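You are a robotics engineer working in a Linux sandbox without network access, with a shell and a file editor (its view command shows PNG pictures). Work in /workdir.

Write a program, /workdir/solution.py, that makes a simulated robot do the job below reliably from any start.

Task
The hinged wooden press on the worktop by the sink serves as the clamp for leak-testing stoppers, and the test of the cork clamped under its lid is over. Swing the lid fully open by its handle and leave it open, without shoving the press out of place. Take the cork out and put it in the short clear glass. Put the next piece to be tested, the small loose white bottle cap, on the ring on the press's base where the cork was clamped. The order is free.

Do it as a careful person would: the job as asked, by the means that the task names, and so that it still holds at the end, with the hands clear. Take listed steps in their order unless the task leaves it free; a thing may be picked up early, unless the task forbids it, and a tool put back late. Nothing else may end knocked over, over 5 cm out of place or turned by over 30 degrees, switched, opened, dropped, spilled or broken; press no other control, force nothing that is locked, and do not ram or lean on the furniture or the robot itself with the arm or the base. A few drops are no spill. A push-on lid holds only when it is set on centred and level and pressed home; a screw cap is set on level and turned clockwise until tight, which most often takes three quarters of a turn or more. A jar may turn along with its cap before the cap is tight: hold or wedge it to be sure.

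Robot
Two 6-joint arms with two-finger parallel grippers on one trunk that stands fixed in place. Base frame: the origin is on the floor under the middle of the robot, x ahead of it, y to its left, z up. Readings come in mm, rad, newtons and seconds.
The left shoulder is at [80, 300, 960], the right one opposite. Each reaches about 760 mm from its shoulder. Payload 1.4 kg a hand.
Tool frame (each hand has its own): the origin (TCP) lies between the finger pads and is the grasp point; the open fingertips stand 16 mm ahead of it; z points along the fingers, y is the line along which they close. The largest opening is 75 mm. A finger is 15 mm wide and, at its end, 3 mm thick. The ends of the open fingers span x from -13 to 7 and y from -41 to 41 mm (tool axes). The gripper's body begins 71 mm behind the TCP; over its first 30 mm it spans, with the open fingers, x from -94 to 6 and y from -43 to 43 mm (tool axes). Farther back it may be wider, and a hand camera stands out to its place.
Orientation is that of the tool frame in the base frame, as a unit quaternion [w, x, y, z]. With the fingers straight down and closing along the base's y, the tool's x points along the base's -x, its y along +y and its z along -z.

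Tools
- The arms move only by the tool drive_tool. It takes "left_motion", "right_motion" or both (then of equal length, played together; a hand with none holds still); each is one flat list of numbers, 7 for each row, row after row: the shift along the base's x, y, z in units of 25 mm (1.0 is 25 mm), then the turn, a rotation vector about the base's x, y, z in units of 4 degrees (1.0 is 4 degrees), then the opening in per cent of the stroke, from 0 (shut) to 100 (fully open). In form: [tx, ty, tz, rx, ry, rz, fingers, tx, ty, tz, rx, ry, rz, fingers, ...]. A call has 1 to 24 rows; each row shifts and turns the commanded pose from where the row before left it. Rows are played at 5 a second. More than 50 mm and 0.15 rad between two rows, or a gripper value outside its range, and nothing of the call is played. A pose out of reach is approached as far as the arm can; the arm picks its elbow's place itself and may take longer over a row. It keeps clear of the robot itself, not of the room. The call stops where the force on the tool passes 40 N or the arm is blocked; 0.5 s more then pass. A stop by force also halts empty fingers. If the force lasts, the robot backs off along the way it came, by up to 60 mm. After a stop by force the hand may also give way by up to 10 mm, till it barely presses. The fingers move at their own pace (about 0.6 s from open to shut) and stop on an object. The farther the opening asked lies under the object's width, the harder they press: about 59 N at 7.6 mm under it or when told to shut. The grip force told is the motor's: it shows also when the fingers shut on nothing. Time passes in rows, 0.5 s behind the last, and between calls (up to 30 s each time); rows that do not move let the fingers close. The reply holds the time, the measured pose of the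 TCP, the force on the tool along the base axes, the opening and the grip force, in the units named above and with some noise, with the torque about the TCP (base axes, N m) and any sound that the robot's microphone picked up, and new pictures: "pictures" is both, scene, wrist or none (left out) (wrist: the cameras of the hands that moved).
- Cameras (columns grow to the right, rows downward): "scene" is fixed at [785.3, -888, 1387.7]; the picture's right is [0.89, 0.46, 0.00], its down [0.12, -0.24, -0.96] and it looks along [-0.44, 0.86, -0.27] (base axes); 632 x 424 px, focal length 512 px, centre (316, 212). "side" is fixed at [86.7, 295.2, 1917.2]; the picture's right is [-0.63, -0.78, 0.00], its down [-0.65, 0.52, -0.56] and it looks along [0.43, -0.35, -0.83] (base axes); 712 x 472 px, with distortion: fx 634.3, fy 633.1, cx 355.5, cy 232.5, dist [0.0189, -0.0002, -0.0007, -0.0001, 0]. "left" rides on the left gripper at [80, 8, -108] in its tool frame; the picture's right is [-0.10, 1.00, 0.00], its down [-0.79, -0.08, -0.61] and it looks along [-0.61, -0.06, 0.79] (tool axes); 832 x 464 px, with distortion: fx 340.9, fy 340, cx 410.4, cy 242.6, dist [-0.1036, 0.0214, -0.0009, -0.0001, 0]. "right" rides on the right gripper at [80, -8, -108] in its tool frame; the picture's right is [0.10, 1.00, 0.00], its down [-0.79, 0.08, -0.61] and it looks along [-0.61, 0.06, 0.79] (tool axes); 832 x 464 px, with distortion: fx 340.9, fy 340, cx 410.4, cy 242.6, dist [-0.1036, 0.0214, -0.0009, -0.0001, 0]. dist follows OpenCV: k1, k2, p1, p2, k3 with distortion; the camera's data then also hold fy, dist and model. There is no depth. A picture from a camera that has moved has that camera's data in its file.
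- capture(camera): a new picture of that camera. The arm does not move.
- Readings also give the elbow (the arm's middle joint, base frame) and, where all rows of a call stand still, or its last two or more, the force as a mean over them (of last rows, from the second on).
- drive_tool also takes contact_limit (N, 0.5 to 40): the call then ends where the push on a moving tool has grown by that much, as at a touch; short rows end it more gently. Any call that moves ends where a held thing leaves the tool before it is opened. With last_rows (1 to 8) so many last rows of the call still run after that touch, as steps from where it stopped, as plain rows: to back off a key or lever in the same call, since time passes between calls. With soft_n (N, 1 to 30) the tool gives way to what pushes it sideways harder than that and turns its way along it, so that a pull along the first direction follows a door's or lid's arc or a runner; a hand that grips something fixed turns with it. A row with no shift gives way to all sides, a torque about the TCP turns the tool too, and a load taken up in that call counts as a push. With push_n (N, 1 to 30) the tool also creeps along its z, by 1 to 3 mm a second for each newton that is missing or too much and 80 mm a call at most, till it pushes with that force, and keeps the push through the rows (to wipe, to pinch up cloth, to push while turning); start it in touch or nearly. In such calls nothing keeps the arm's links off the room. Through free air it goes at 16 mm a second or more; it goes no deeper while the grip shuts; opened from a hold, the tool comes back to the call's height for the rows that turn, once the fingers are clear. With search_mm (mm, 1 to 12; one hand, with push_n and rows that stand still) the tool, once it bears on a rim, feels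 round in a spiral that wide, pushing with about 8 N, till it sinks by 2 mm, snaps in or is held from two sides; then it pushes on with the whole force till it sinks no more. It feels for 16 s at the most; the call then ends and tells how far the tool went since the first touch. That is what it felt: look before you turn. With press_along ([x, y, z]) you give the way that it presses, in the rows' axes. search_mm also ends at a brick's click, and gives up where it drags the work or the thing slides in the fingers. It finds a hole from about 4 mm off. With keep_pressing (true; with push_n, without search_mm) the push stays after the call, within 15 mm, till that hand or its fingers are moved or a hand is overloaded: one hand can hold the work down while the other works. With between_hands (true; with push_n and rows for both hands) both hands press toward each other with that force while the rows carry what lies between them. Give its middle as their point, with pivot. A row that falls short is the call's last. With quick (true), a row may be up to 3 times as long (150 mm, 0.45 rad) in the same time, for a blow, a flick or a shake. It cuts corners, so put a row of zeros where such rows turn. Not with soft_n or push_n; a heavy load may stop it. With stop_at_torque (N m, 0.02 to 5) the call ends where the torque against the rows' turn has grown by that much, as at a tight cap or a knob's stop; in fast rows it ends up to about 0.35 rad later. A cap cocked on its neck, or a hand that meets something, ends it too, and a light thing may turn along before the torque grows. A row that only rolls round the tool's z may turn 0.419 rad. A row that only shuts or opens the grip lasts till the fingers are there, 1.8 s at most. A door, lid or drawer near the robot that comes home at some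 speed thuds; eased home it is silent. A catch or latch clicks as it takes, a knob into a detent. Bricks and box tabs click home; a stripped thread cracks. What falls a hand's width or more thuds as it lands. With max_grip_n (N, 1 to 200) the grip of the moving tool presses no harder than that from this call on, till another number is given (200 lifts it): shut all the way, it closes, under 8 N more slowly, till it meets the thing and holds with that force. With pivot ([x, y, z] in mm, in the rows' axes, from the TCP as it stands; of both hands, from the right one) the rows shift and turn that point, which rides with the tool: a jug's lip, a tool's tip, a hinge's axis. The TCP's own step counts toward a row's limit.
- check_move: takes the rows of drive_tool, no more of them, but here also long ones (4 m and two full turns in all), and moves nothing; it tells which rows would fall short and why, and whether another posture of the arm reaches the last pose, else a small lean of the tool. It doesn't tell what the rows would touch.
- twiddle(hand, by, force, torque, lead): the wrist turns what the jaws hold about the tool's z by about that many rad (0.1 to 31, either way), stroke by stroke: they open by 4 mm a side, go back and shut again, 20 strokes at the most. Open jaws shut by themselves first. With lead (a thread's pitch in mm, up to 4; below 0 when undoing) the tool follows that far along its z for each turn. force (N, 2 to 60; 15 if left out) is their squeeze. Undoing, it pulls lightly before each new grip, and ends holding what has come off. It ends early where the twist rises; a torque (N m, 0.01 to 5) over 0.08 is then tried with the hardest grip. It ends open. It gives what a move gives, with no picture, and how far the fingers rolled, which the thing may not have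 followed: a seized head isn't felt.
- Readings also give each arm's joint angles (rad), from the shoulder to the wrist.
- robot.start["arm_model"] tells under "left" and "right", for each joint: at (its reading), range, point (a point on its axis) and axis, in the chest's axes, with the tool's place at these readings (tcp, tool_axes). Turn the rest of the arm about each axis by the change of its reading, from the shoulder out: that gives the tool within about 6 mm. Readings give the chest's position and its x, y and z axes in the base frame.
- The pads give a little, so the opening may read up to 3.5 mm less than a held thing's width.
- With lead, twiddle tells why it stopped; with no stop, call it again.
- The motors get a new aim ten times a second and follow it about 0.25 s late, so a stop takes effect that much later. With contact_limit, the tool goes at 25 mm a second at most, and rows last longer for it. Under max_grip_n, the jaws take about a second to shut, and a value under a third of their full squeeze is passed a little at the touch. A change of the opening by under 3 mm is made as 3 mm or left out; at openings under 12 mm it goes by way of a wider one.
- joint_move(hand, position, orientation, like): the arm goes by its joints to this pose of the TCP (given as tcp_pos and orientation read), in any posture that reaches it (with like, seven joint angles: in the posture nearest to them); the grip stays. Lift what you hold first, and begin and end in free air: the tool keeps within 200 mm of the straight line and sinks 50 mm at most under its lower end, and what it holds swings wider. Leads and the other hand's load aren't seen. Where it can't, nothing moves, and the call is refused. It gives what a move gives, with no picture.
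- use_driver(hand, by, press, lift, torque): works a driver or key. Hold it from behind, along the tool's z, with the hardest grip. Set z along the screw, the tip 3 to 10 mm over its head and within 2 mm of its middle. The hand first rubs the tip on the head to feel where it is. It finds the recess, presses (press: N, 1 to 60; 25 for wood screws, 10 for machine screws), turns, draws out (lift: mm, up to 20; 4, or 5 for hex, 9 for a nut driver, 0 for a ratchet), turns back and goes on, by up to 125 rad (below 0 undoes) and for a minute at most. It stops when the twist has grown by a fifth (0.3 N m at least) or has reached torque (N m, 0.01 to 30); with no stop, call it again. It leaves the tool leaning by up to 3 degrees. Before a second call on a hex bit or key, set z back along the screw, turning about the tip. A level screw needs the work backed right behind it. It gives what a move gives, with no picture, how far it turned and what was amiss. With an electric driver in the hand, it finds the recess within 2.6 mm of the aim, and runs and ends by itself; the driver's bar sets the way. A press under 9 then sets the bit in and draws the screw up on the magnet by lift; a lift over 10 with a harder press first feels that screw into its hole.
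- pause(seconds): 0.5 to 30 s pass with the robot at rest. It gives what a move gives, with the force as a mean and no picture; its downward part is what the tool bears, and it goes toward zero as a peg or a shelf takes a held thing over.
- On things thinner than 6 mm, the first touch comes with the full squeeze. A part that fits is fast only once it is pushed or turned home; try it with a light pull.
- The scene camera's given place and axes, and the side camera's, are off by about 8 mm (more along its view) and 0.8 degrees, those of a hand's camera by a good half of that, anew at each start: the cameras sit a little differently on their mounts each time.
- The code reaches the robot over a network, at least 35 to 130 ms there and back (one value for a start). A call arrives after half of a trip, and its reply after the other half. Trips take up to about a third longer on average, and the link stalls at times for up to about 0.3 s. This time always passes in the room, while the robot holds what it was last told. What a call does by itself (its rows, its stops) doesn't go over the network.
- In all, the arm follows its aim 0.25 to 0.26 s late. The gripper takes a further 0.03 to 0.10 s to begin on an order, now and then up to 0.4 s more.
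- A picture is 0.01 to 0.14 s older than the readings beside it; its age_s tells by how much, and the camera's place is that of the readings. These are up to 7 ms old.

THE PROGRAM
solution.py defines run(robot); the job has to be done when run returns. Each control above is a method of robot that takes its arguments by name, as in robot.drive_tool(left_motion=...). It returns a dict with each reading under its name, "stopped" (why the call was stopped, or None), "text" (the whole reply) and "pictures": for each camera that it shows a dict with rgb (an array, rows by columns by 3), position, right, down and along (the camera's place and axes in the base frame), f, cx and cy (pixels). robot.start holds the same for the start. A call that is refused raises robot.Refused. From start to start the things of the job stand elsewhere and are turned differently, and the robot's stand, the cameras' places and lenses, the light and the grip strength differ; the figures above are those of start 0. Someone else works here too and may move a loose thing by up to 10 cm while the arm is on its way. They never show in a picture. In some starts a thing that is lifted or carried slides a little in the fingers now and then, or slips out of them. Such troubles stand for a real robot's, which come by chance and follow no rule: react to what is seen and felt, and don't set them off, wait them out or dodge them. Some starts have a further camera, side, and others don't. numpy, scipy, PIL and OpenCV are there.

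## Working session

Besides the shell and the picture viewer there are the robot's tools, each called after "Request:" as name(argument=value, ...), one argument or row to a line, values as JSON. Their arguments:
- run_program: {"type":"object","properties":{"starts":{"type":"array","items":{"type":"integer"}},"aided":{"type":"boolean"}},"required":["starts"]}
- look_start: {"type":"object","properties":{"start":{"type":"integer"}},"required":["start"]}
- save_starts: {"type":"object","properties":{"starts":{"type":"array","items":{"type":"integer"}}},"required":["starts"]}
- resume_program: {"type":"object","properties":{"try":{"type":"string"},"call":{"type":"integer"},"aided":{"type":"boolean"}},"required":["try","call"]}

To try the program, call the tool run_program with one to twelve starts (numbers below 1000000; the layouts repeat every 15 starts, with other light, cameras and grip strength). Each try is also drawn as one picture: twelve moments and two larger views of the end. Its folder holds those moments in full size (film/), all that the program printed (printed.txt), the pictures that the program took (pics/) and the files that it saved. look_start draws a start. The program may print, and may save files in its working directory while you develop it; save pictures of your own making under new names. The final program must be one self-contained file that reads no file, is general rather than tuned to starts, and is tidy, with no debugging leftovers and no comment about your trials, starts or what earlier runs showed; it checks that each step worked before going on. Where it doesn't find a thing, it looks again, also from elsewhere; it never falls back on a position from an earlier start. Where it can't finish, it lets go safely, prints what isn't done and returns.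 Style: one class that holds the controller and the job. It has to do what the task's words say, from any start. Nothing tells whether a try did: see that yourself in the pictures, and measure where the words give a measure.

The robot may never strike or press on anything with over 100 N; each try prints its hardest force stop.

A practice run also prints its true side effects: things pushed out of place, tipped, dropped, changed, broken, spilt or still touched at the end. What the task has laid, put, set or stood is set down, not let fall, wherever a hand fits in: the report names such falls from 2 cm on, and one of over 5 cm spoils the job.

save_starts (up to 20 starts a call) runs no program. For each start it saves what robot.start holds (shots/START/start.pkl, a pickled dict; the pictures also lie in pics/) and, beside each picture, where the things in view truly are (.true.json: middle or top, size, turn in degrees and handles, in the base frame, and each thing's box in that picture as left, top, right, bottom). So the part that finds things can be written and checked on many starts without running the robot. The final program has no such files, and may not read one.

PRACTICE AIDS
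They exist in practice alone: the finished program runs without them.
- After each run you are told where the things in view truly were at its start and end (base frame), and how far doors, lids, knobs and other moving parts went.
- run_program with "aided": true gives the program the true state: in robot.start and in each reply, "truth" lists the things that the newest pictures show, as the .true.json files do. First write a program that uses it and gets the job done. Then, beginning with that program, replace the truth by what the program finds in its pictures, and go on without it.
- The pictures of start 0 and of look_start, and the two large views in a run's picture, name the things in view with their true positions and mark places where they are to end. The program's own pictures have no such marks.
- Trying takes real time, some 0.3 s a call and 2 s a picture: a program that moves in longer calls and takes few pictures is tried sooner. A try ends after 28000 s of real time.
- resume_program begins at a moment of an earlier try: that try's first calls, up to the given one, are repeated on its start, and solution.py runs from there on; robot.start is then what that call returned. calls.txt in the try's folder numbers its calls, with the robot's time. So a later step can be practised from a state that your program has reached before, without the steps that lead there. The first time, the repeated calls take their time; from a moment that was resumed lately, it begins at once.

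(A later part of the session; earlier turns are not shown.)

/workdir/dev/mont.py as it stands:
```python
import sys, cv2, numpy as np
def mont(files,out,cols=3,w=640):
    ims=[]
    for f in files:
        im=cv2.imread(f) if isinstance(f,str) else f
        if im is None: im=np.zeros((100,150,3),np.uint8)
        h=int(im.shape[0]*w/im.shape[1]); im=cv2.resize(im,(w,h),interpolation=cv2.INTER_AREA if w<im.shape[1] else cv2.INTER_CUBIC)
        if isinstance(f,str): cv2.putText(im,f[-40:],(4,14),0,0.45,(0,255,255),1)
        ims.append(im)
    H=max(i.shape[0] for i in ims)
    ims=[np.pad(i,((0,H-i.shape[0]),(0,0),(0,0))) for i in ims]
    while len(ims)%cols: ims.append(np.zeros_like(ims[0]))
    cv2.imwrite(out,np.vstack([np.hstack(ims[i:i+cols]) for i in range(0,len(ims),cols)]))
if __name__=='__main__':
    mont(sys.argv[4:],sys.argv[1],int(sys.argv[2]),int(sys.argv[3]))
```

View /workdir/dev/m1.png

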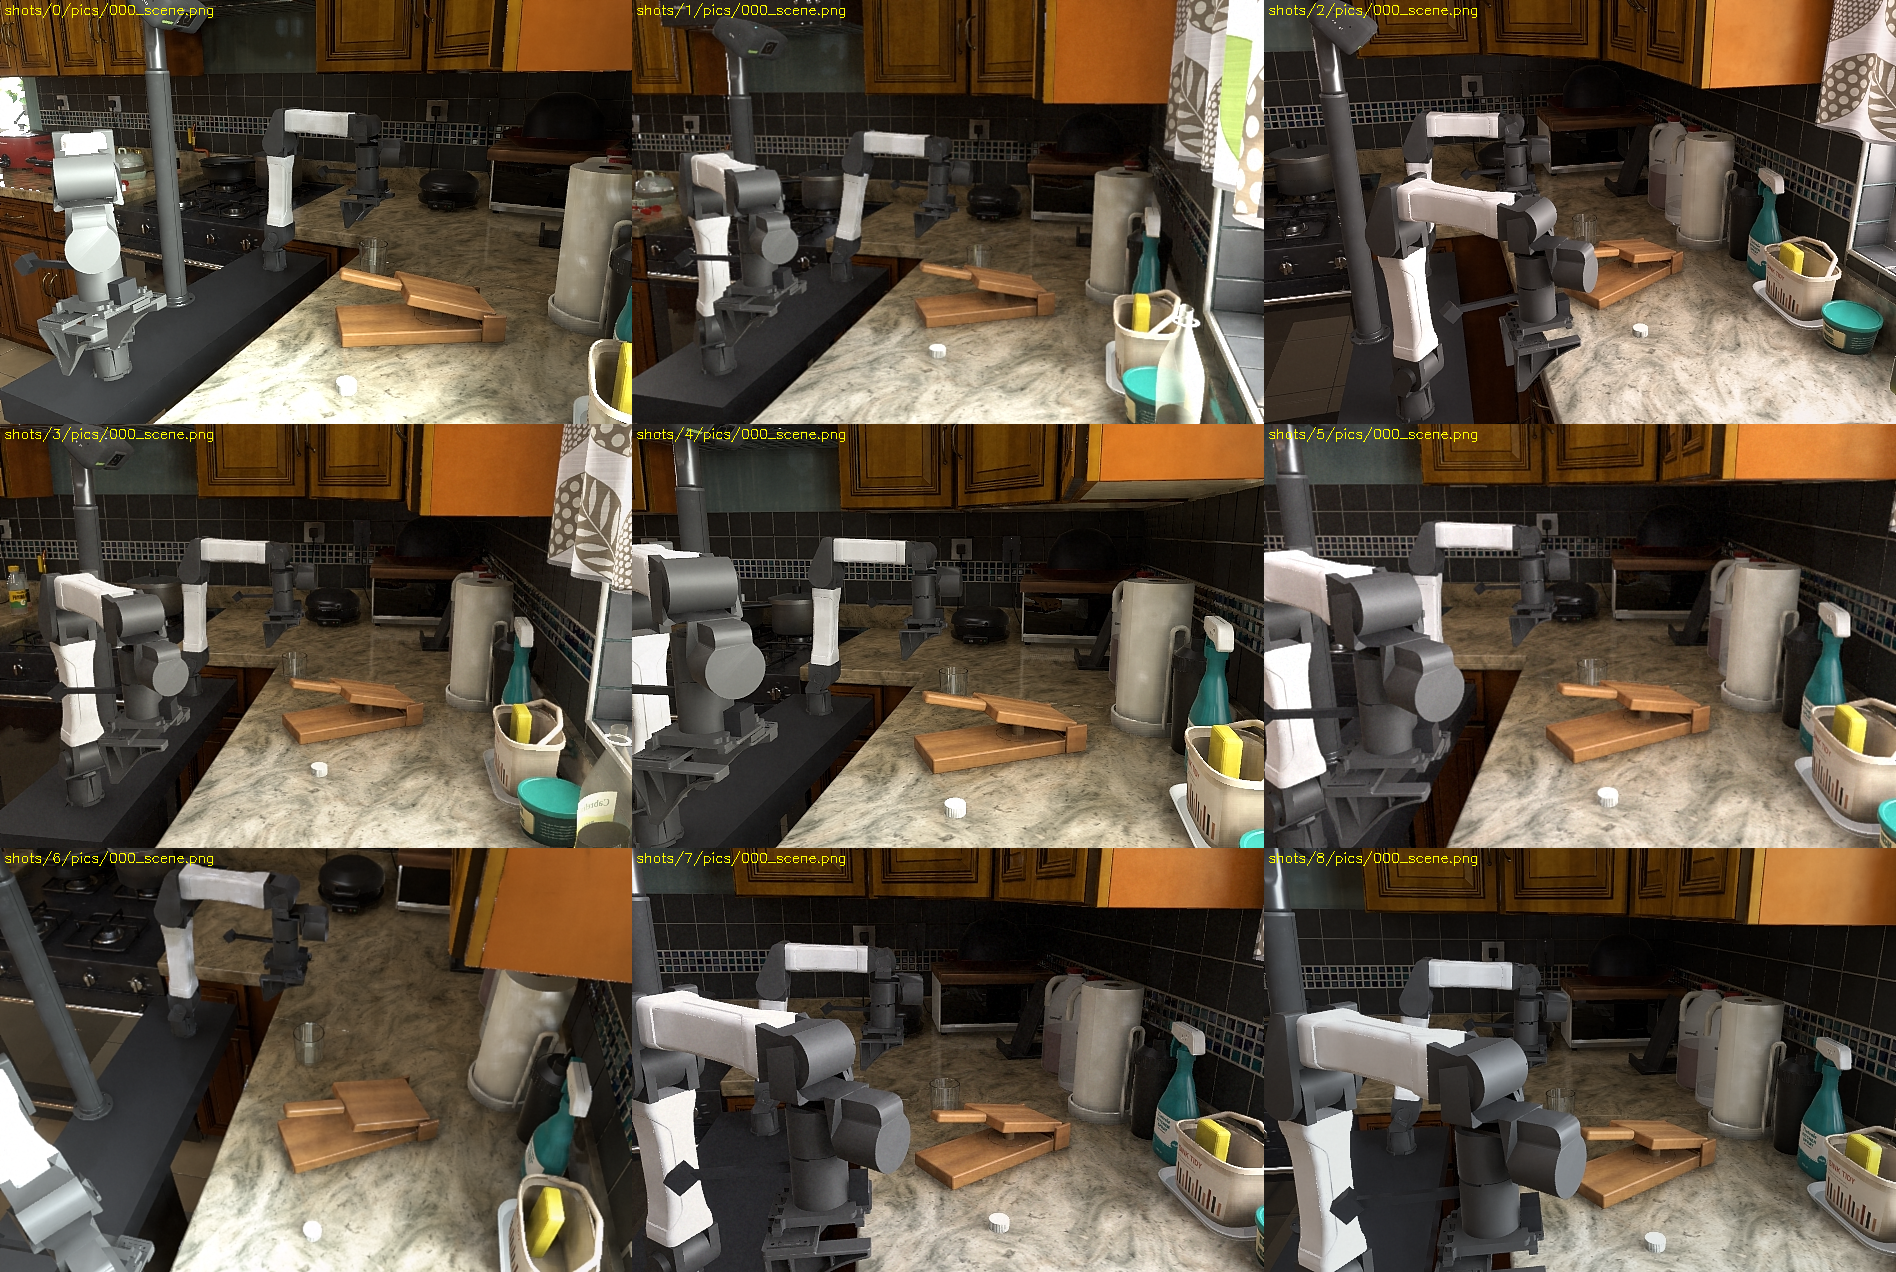

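View /workdir/dev/m2.png

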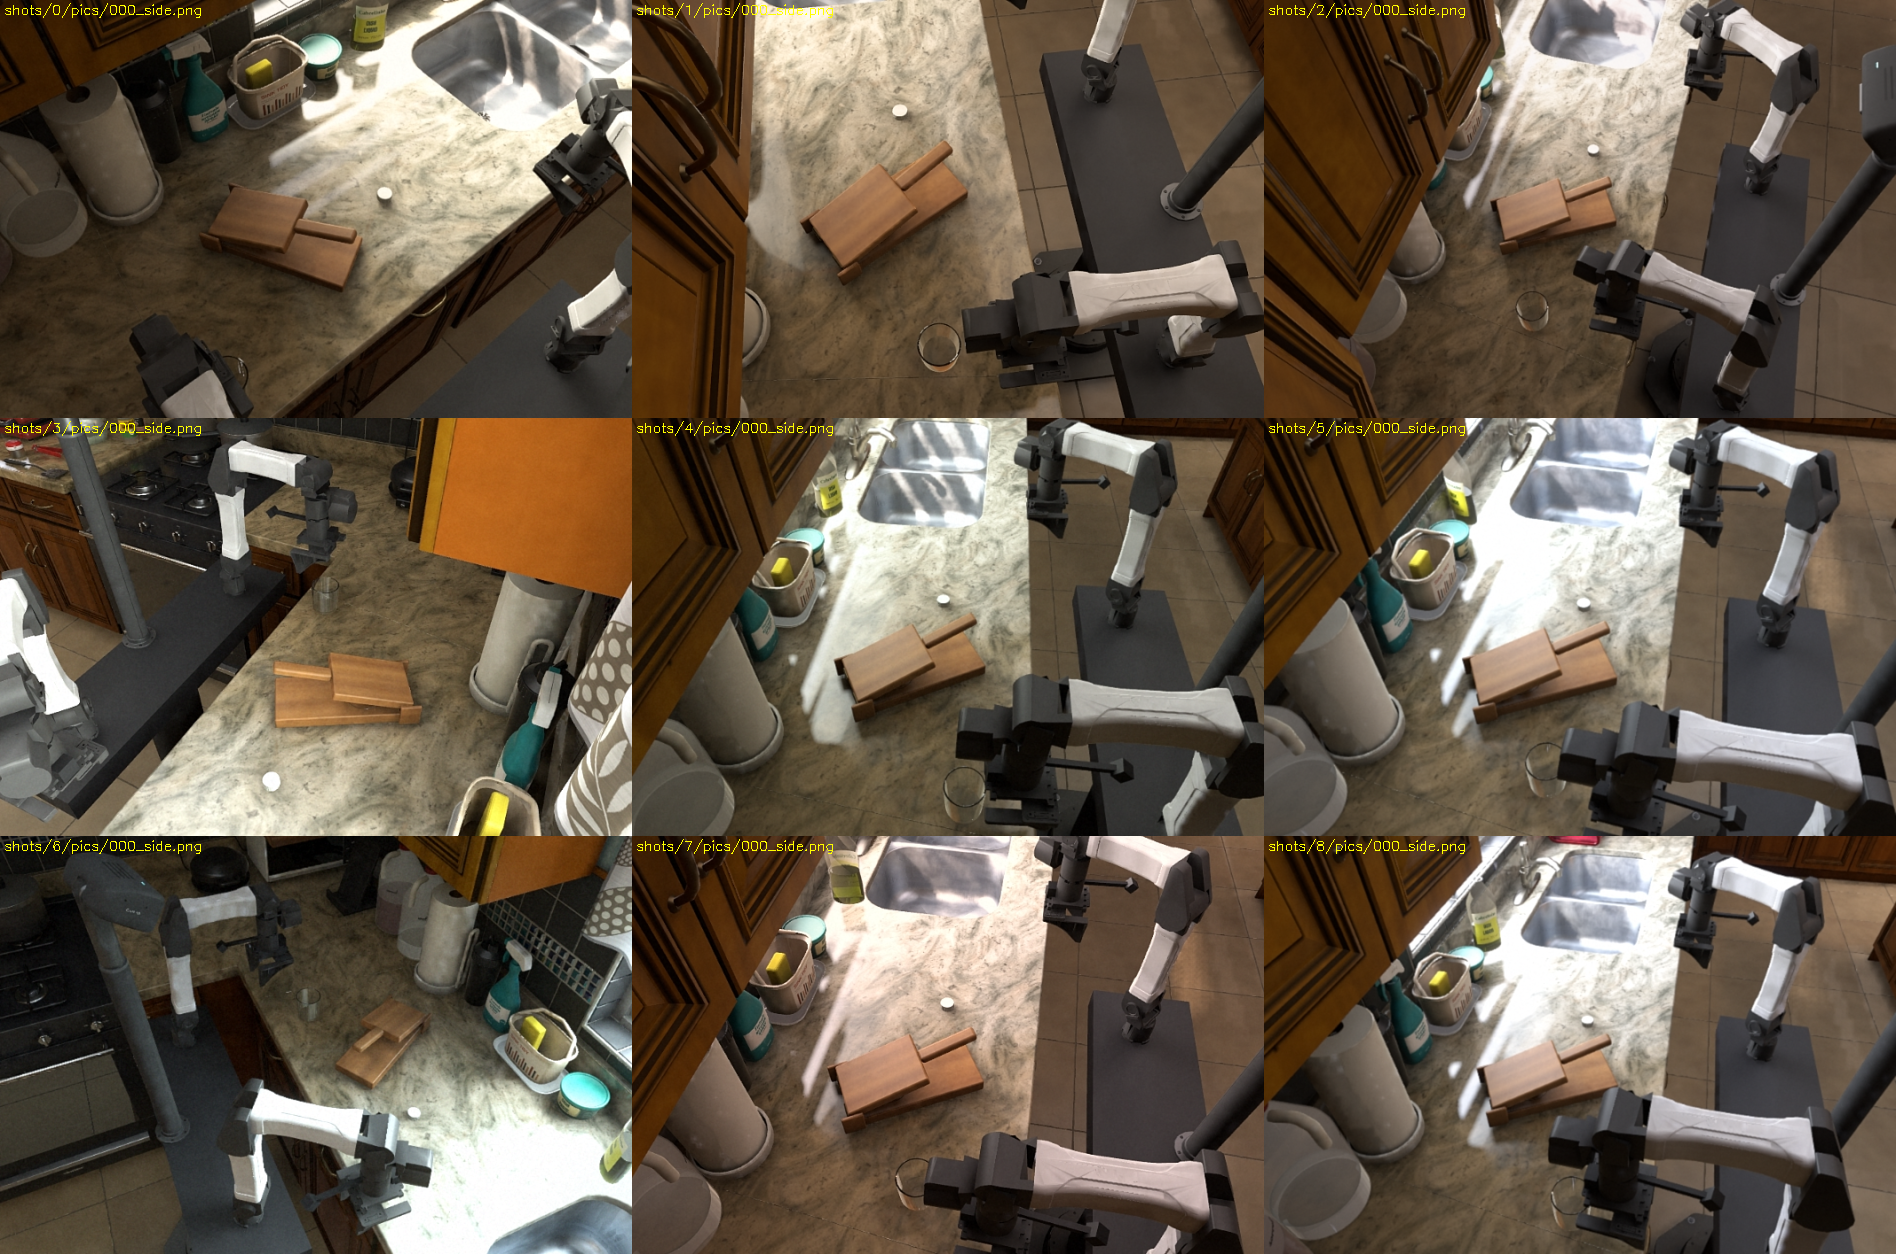

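```bash
cd /workdir; cat > dev/kin.py <<'E'
import numpy as np, pickle
from scipy.spatial.transform import Rotation as Rot
from scipy.optimize import least_squares
def rot(v): return Rot.from_rotvec(v).as_matrix()
def quat(R):
    x,y,z,w=Rot.from_matrix(R).as_quat(); return [w,x,y,z]
def mat(q): return Rot.from_quat([q[1],q[2],q[3],q[0]]).as_matrix()
def tool(az,tilt,roll=0):
    D=np.diag([-1.,1,-1])
    return rot([0,0,np.radians(az)])@rot([0,-np.radians(tilt),0])@D@rot([0,0,np.radians(roll)])
class Arm:
    def __init__(s,start,side):
        m=start['arm_model'][side]; k=[0,1,3,4,5,6]
        s.c=np.array(start['chest position'],float)
        s.at=np.array(m['at'])[k]; s.rng=np.array(m['range'])[k]
        s.pt=np.array(m['point'])[k]+s.c; s.ax=np.array(m['axis'])[k]; s.ax/=np.linalg.norm(s.ax,axis=1)[:,None]
        s.tcp=np.array(m['tcp'])+s.c; s.R=Rot.from_matrix(np.array(m['tool_axes']).T).as_matrix()
    def fk(s,q,full=False):
        R=np.eye(3); t=np.zeros(3); P=[];A=[]
        for i in range(6):
            P.append(R@s.pt[i]+t); A.append(R@s.ax[i])
            r=rot(s.ax[i]*(q[i]-s.at[i]))
            t=t+R@(s.pt[i]-r@s.pt[i]); R=R@r
        p=R@s.tcp+t
        if full: return p,R@s.R,np.array(P),np.array(A)
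        return p,R@s.R
    def ik(s,p,R,q0=None):
        q=np.array(s.at if q0 is None else q0,float)
        for it in range(100):
            pp,RR,P,A=s.fk(q,True)
            e=np.r_[p-pp,200*Rot.from_matrix(R@RR.T).as_rotvec()]
            if np.linalg.norm(e)<.05: break
            J=np.vstack([np.cross(A,pp-P).T,200*A.T])
            d=np.linalg.solve(J.T@J+100*np.eye(6),J.T@e)
            d*=min(1,.3/np.abs(d).max())
            q=np.clip(q+d,s.rng[:,0],s.rng[:,1])
        return q,np.linalg.norm(e)
if __name__=='__main__':
    st=pickle.load(open('/workdir/shots/0/start.pkl','rb'))
    L,Rr=Arm(st,'left'),Arm(st,'right')
    np.set_printoptions(precision=2,suppress=True)
    for nm,a,b in(('L',L,(60,300)),('R',Rr,(60,-300))):
        for p in([597,10,963],[597,60,963],[520,-250,930],[520,-200,930],[469,-64,1032],[561,257,960],[364,222,960]):
            p=np.array(p,float); az=np.degrees(np.arctan2(p[1]-b[1],p[0]-b[0]))
            ok=[t for t in range(0,100,2) if a.ik(p,tool(az,t))[1]<.5]
            print(nm,p,round(az),ok[:1],ok[-1:])
E
python3 dev/kin.py
python3 - <<'E'
import cv2,numpy as np
ims=[]
for f,b in [('shots/0/pics/000_scene.png',(325,230,525,360)),('shots/4/pics/000_scene.png',(270,235,470,365)),('shots/1/pics/000_side.png',(180,150,400,330)),('shots/0/pics/000_scene.png',(0,220,200,400))]:
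    im=cv2.imread('/workdir/'+f)[b[1]:b[3],b[0]:b[2]]
    ims.append(cv2.resize(im,None,fx=4,fy=4,interpolation=cv2.INTER_CUBIC))
import sys; sys.path.insert(0,'/workdir/dev')
from mont import mont
mont(ims,'/workdir/dev/m1.png',2,800)
E
```

```text
L [597.  10. 963.] -28 [40] [98]
L [597.  60. 963.] -24 [36] [98]
L [ 520. -250.  930.] -50 [64] [98]
L [ 520. -200.  930.] -47 [54] [98]
L [ 469.  -64. 1032.] -42 [36] [98]
L [561. 257. 960.] -5 [18] [98]
L [364. 222. 960.] -14 [0] [84]
R [597.  10. 963.] 30 [42] [98]
R [597.  60. 963.] 34 [48] [98]
R [ 520. -250.  930.] 6 [6] [92]
R [ 520. -200.  930.] 12 [8] [94]
R [ 469.  -64. 1032.] 30 [22] [98]
R [561. 257. 960.] 48 [76] [98]
R [364. 222. 960.] 60 [40] [98]
```

View /workdir/dev/m1.png

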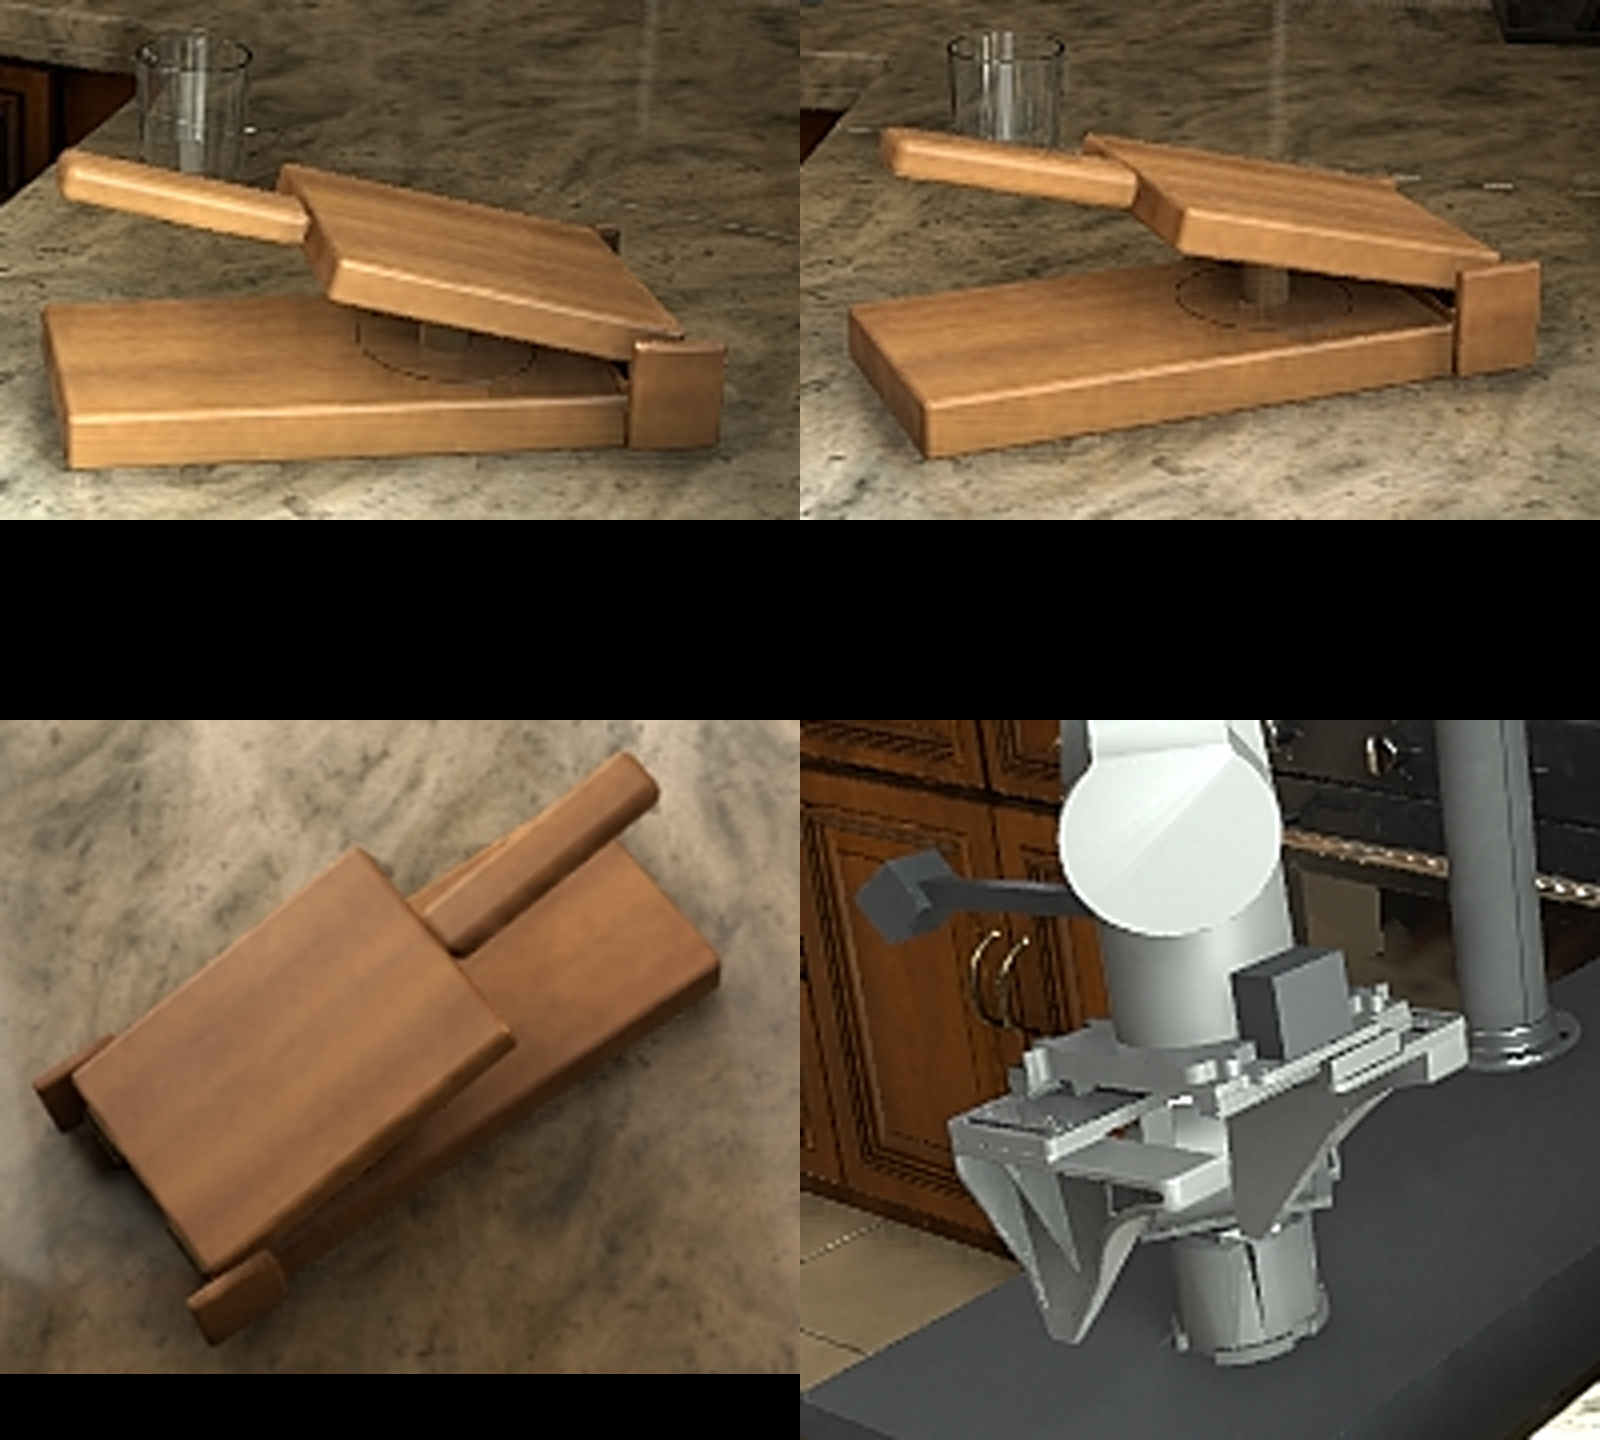

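```bash
cd /workdir; cat > dev/head.py <<'E'
import numpy as np, pickle
from scipy.spatial.transform import Rotation as Rot
np.set_printoptions(precision=1,suppress=True,linewidth=160)
def rot(v): return Rot.from_rotvec(v).as_matrix()
def rv(R): return Rot.from_matrix(R).as_rotvec()
def quat(R):
    x,y,z,w=Rot.from_matrix(R).as_quat(); return [float(w),float(x),float(y),float(z)]
def mat(q): return Rot.from_quat([q[1],q[2],q[3],q[0]]).as_matrix()
def tool(az,tilt,roll=0):
    return rot([0,0,np.radians(az)])@rot([0,-np.radians(tilt),0])@np.diag([-1.,1,-1])@rot([0,0,np.radians(roll)])
class X:
    def __init__(s,robot):
        s.r=robot; s.last=dict(robot.start); s.log=[('start',robot.start)]
        s.cmd={h:s.pose(h) for h in('left','right')}; s.grip={'left':100,'right':100}
    def pose(s,h): return np.array(s.last[h+'_tcp_pos'],float),mat(s.last[h+'_orientation'])
    def note(s,tag,r,h=None):
        s.last.update(r); s.log.append((tag,r))
        if h:
            p,R=s.pose(h); c,C=s.cmd[h]
            print(tag,h,'t',r.get('time_s'),'pos',p,'err',p-c,np.degrees(rv(R@C.T)),'F',r.get(h+'_ft_force'),'open',r.get(h+'_opening'),r.get(h+'_grip_force'),'stop',r['stopped'])
        return r
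    def rows(s,h,poses,tag='',**k):
        p,R=s.cmd[h]; out=[]
        for q,Q,g in poses:
            out+=list((np.array(q)-p)/25)+list(np.degrees(rv(Q@R.T))/4)+[g]; p,R=np.array(q,float),Q
        r=s.r.drive_tool(**{h+'_motion':[float(v) for v in out]},**k)
        s.cmd[h]=(p,R); s.grip[h]=g
        return s.note(tag,r,h)
    def go(s,h,q,Q=None,g=None,step=30,tag='go',hold=0,**k):
        p,R=s.cmd[h]; q=np.array(q,float); Q=R if Q is None else Q; g=s.grip[h] if g is None else g
        w=rv(Q@R.T); n=int(max(1,np.ceil(np.linalg.norm(q-p)/step),np.ceil(np.linalg.norm(w)/.12)))
        P=[(p+(q-p)*i/n,rot(w*i/n)@R,g) for i in range(1,n+1)]+[(q,Q,g)]*hold
        for i in range(0,len(P),24): r=s.rows(h,P[i:i+24],tag,**k)
        return r
    def cap(s,c,tag=''): return s.note('cap '+c+' '+tag,s.r.capture(camera=c))
    def truth(s):
        for t in s.last.get('truth',[]) if isinstance(s.last.get('truth'),list) else s.last.get('truth',{}).get('things',[]):
            if 'drawer' not in t['name'] and 'ring' not in t['name']: print('    ',t['name'],t.get('centre'),t.get('now'),t.get('yaw'),t.get('tilt'))
    def save(s): pickle.dump(s.log,open('log.pkl','wb'))
E
cat dev/head.py > solution.py; cat >> solution.py <<'E'
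def run(robot):
    x=X(robot)
    print(robot.start.get('truth'))
    try:
        r=x.go('right',[300,-300,1150],tool(0,0)); print(r['text']); print(r.keys())
        r=x.cap('right'); print(r['text']); print(r.keys())
        x.go('right',[300,-300,1150]); 
        x.go('right',[420,-250,1120],tool(8,15)); x.cap('right')
        x.go('right',[420,-110,1160],tool(30,25)); x.cap('right')
        x.go('right',[500,-50,1160],tool(30,35)); x.cap('right'); x.cap('scene')
        x.go('right',[400,-100,1100],tool(30,30)); x.cap('right')
        x.go('right',[430,-80,1070],tool(30,50)); x.cap('right'); x.cap('scene')
        x.go('right',[400,-250,1100],tool(8,30))
        x.go('right',[480,-255,1000],tool(6,30)); x.cap('right')
        x.go('right',[480,-255,990],tool(6,48)); x.cap('right'); x.cap('scene')
        x.go('right',[350,-300,1100],tool(0,10))
        x.go('left',[305,298,1150],tool(0,0)); x.cap('left')
        x.go('left',[420,250,1150],tool(-8,10)); x.cap('left')
        x.go('left',[400,238,1060],tool(-10,15)); x.cap('left')
        x.go('left',[420,150,1160],tool(-25,20)); x.cap('left')
        x.go('left',[500,70,1160],tool(-28,35)); x.cap('left'); x.cap('scene')
    finally: x.save()
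E
```

```text
(no output)
```

Request:
run_program(
  starts=[0],
  aided=true,
)

```text
start 0: the program ran to its end; ended at 25 s after 33 calls; force stops 1, the hardest at 40 N; side effects: none; picture: runs/002_start0/film.png
truly, at the start (base frame, mm): plantain press lid middle [591.0, 6.0, 994.0], turned to 14.5 degrees (shut 0.0, open 112.0); bottle cork middle [597.0, 10.0, 963.0], turned -90.0 degrees; rum glass middle [385.0, 236.0, 958.0], turned -137.0 degrees; lid middle [520.0, -250.0, 928.0], turned -90.0 degrees; ring on the plantain press top [597.0, 10.0, 948.0], turned 120.0 degrees; cutlery cupboard left drawer middle [519.0, 230.0, 765.0], slid to 0.0 (shut 0.0, open 420.0); plantain press middle [562.0, -11.0, 948.0], turned -60.0 degrees
truly, at the end (base frame, mm): plantain press lid middle [591.0, 6.0, 994.0], turned to 14.5 degrees (shut 0.0, open 112.0); bottle cork middle [597.0, 10.0, 963.0], turned -90.0 degrees; rum glass middle [403.0, 175.0, 958.0], turned -147.0 degrees; lid middle [520.0, -250.0, 928.0], turned -90.0 degrees; ring on the plantain press top [597.0, 10.0, 948.0], turned 120.0 degrees; plantain press middle [562.0, -11.0, 948.0], turned -60.0 degrees; cutlery cupboard left drawer middle [519.0, 230.0, 765.0], slid to 0.0 (shut 0.0, open 420.0); paper towel roll middle [865.0, 179.0, 1079.0], turned -105.0 degrees; paper towel holder middle [866.0, 176.0, 1065.0], turned -78.0 degrees; cutlery cupboard right drawer middle [519.0, -214.0, 765.0], slid to 0.0 (shut 0.0, open 420.0); shaker bottle middle [922.0, 52.0, 1008.0], turned -30.0 degrees; lid middle [922.0, 52.0, 1110.0], turned -30.0 degrees; spray bottle trigger middle [915.0, -20.0, 1143.0], turned to -0.0 degrees (shut 0.0, open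 20.0); spray bottle middle [915.0, -55.0, 1054.0], turned -90.0 degrees
truly, parts that move: plantain press lid turns from 0 (shut) to 112 (open) degrees: 14.5 at the start, 14.5 to 14.5 on the way, 14.5 at the end; cutlery cupboard left drawer slides from 0 (shut) to 420 (open) mm: 0 at the start, 0 to 0 on the way, 0 at the end; cutlery cupboard right drawer slides from 0 (shut) to 420 (open) mm: 0 at the start, 0 to 0 on the way, 0 at the end; spray bottle trigger turns from 0 (shut) to 20 (open) degrees: -0 at the start, -0 to -0 on the way, -0 at the end
les', 'left_elbow', 'right_tcp_pos', 'right_orientation', 'right_ft_force', 'right_ft_torque', 'right_opening', 'right_grip_force', 'right_joint angles', 'right_elbow', 'right hand out of reach, approached as far as the arm can', "right joints allow a turn about the tool's z of", 'chest position', 'chest axes', 'truth', 'pictures'])
taken
dict_keys(['stopped', 'text', 'taken', 'truth', 'pictures'])
go right t 1.8 pos [ 235.5 -460.4 1034.6] err [ -64.5 -160.4 -115.4] [ 0.2  0.2 -0.3] F [0.4, -0.5, 0.1] open 75.0 0.0 stop None
go right t 3.4 pos [ 353.4 -410.8 1007.6] err [ -66.6 -160.8 -112.4] [-0.1  0.1 -0.3] F [0.4, -0.7, 1.6] open 75.0 0.1 stop None
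go right t 5.1 pos [ 355.1 -270.5 1041.2] err [ -64.9 -160.5 -118.8] [-0.1  1.  -0.4] F [0.6, -2.0, -1.5] open 75.0 0.0 stop None
go right t 6.7 pos [ 432.  -212.3 1043.6] err [ -68.  -162.3 -116.4] [-0.1  0.9 -0.1] F [-5.5, -1.6, -2.3] open 75.0 0.0 stop None
go right t 8.5 pos [ 339.3 -259.6  985.7] err [ -60.7 -159.6 -114.3] [ 0.1  0.2 -0.3] F [2.5, 1.4, 1.8] open 75.0 0.1 stop None
go right t 9.8 pos [ 367.8 -240.5  954.6] err [ -62.2 -160.5 -115.4] [-0.4  0.6 -0.1] F [3.1, 0.0, 3.1] open 75.0 0.1 stop None
go right t 11.9 pos [ 336.4 -406.5  984.1] err [ -63.6 -156.5 -115.9] [ 0.6  0.3 -0. ] F [-1.5, 3.8, -2.6] open 75.0 0.0 stop None
go right t 13.4 pos [ 385.9 -413.8  926.7] err [ -94.1 -158.8  -73.3] [ 0.4 -0.2  1.1] F [0.8, -0.7, 0.2] open 75.0 0.1 stop stopped in row 5 (right hand): the force on the tool passed its limit at 40 N (the readings are from after the stop); the commanded pose is now the measured one
go right t 14.8 pos [ 387.  -416.1  920.4] err [ -93.  -161.1  -69.6] [-0.7 -0.5  1. ] F [1.9, -1.9, 3.8] open 75.0 0.1 stop None
go right t 16.9 pos [ 255.4 -455.7 1026.1] err [ -94.6 -155.7  -73.9] [ 1.1 -0.6  1.1] F [-1.4, 3.3, -3.2] open 75.0 0.0 stop None
go left t 17.7 pos [ 305.5  298.2 1033.2] err [   0.5    0.2 -116.8] [-0.2 -0.1 -0.5] F [-0.2, 0.1, 0.2] open 75.0 0.1 stop None
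go left t 19.5 pos [ 418.6  251.7 1034.2] err [  -1.4    1.7 -115.8] [-0.3 -0.1 -0.1] F [-3.2, -0.1, -2.1] open 75.0 0.0 stop None
go left t 21.0 pos [401.9 238.1 947.9] err [   1.9    0.1 -112.1] [-0.4 -0.8 -0.4] F [1.6, 0.4, 1.3] open 75.0 0.1 stop None
go left t 22.7 pos [ 421.1  153.8 1044.2] err [   1.1    3.8 -115.8] [-0.3 -0.6 -0.2] F [-6.4, 3.6, -5.5] open 75.0 0.0 stop None
go left t 24.3 pos [ 497.4   73.9 1046.5] err [  -2.6    3.9 -113.5] [ 0.1  0.3 -0.7] F [-5.3, 3.0, -3.2] open 75.0 0.0 stop None
```

```bash
cd /workdir/runs/002_start0; ls . pics film; head -c 4500 printed.txt | tail -c 3000; cat calls.txt | head -5 | cut -c1-300
```

```text
.:
calls.txt
film
film.png
log.pkl
pics
printed.txt
solution.py

film:
00_0s.png
01_5s.png
02_5s.png
03_7s.png
04_10s.png
05_10s.png
06_15s.png
07_15s.png
08_21s.png
09_25s.png
10_25s.png
11_25s.png

pics:
000_left.json
000_left.png
000_right.json
000_right.png
000_scene.json
000_scene.png
000_side.json
000_side.png
002_right.json
002_right.png
005_right.json
005_right.png
008_right.json
008_right.png
010_right.json
010_right.png
011_scene.json
011_scene.png
013_right.json
013_right.png
015_right.json
015_right.png
016_scene.json
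016_scene.png
019_right.json
019_right.png
021_right.json
021_right.png
022_scene.json
022_scene.png
025_left.json
025_left.png
027_left.json
027_left.png
030_left.json
030_left.png
032_left.json
032_left.png
034_left.json
034_left.png
035_scene.json
035_scene.png
9.8, 1223.1]
right_tcp_pos: [235.5, -460.4, 1034.6]
right_orientation: [-0.002, 0.003, 1.0, 0.002]
right_ft_force: [0.0, 0.6, -0.1]
right_ft_torque: [0.02, 0.01, 0.01]
right_opening: 75.0
right_grip_force: 0.1
right_joint angles: [-0.632, 0.024, 0.0, 1.585, 1.539, 1.571, -0.625]
right_elbow: [81.0, -316.1, 1224.0]
right hand out of reach, approached as far as the arm can: row 1 (row 1: joint 4 at its end (1 is at the shoulder); short by 29.0 mm and 0.0 rad)
right joints allow a turn about the tool's z of: [0.0, -0.349]
chest position: [0.1, -0.0, 960.2]
chest axes: [[1.0, 0.0, 0.0], [0.0, 1.0, 0.0], [0.0, 0.0, 1.0]]
dict_keys(['stopped', 'text', 'time_s', 'left_tcp_pos', 'left_orientation', 'left_ft_force', 'left_ft_torque', 'left_opening', 'left_grip_force', 'left_joint angles', 'left_elbow', 'right_tcp_pos', 'right_orientation', 'right_ft_force', 'right_ft_torque', 'right_opening', 'right_grip_force', 'right_joint angles', 'right_elbow', 'right hand out of reach, approached as far as the arm can', "right joints allow a turn about the tool's z of", 'chest position', 'chest axes', 'truth', 'pictures'])
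taken
dict_keys(['stopped', 'text', 'taken', 'truth', 'pictures'])
go right t 1.8 pos [ 235.5 -460.4 1034.6] err [ -64.5 -160.4 -115.4] [ 0.2  0.2 -0.3] F [0.4, -0.5, 0.1] open 75.0 0.0 stop None
go right t 3.4 pos [ 353.4 -410.8 1007.6] err [ -66.6 -160.8 -112.4] [-0.1  0.1 -0.3] F [0.4, -0.7, 1.6] open 75.0 0.1 stop None
go right t 5.1 pos [ 355.1 -270.5 1041.2] err [ -64.9 -160.5 -118.8] [-0.1  1.  -0.4] F [0.6, -2.0, -1.5] open 75.0 0.0 stop None
go right t 6.7 pos [ 432.  -212.3 1043.6] err [ -68.  -162.3 -116.4] [-0.1  0.9 -0.1] F [-5.5, -1.6, -2.3] open 75.0 0.0 stop None
go right t 8.5 pos [ 339.3 -259.6  985.7] err [ -60.7 -159.6 -114.3] [ 0.1  0.2 -0.3] F [2.5, 1.4, 1.8] open 75.0 0.1 stop None
go right t 9.8 pos [ 367.8 -240.5  954.6] err [ -62.2 -160.5 -115.4] [-0.4  0.6 -0.1] F [3.1, 0.0, 3.1] open 75.0 0.1 stop None
go right t 11.9 pos [ 336.4 -406.5  984.1] err [ -63.6 -156.5 -115.9] [ 0.6  0.3 -0. ] F [-1.5, 3.8, -2.6] open 75.0 0.0 stop None
go right t 13.4 pos [ 385.9 -413.8  926.7] err [ -94.1 -158.8  -73.3] [ 0.4 -0.2  1.1] F [0.8, -0.7, 0.2] open 75.0 0.1 stop stopped in row 5 (right hand): the force on the tool passed its limit at 40 N (the readings are from after the stop); the commanded pose is now the measured one
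go right t 14.8 pos [ 387.  -416.1  920.4] err [ -93.  -161.1  -69.6] [-0.7 -0.5  1. ] F [1.9, -1.9, 3.8] open 75.0 0.1 stop None
go right t 16.9 pos [ 255.4 -455.7 1026.1] err [ -94.6 -155.7  -73.9] [ 1.1 -0.6  1.1] F [-1.4, 3.3, -3.2] open 75.0 0.0 stop None
go left t 17.7 pos [ 305.5  298.2 1033.2] err [   0.5    0.2 -116.8] [-0.2 -0.1 -0.5] F [-0.2, 0.1, 0.2] open 75.0 0.1 stop None
go left t 19.5 pos [ 418.6  251.7 1034.2] err [  -1.4    1.7 -115.8] [-0.3 -0.1 -0.1] F [-3.2, -0.1, -2.1] open 75.0 0.0 stop None
go left t 21.0 pos [401.9 238.1 947.9] err [   1.9    0.1 -112.1] [-0.4 -0.8 -0.4] F [1.6, 0.4, 1.3]1 0.8 s drive_tool
2 0.9 s capture
3 1.8 s drive_tool
4 3.4 s drive_tool
5 3.5 s capture
```

```bash
cd /workdir/runs/002_start0; python3 ../../dev/mont.py ../../dev/m1.png 3 640 $(ls pics/*_right.png pics/*_left.png | grep -v 000_)
```

```text
(no output)
```

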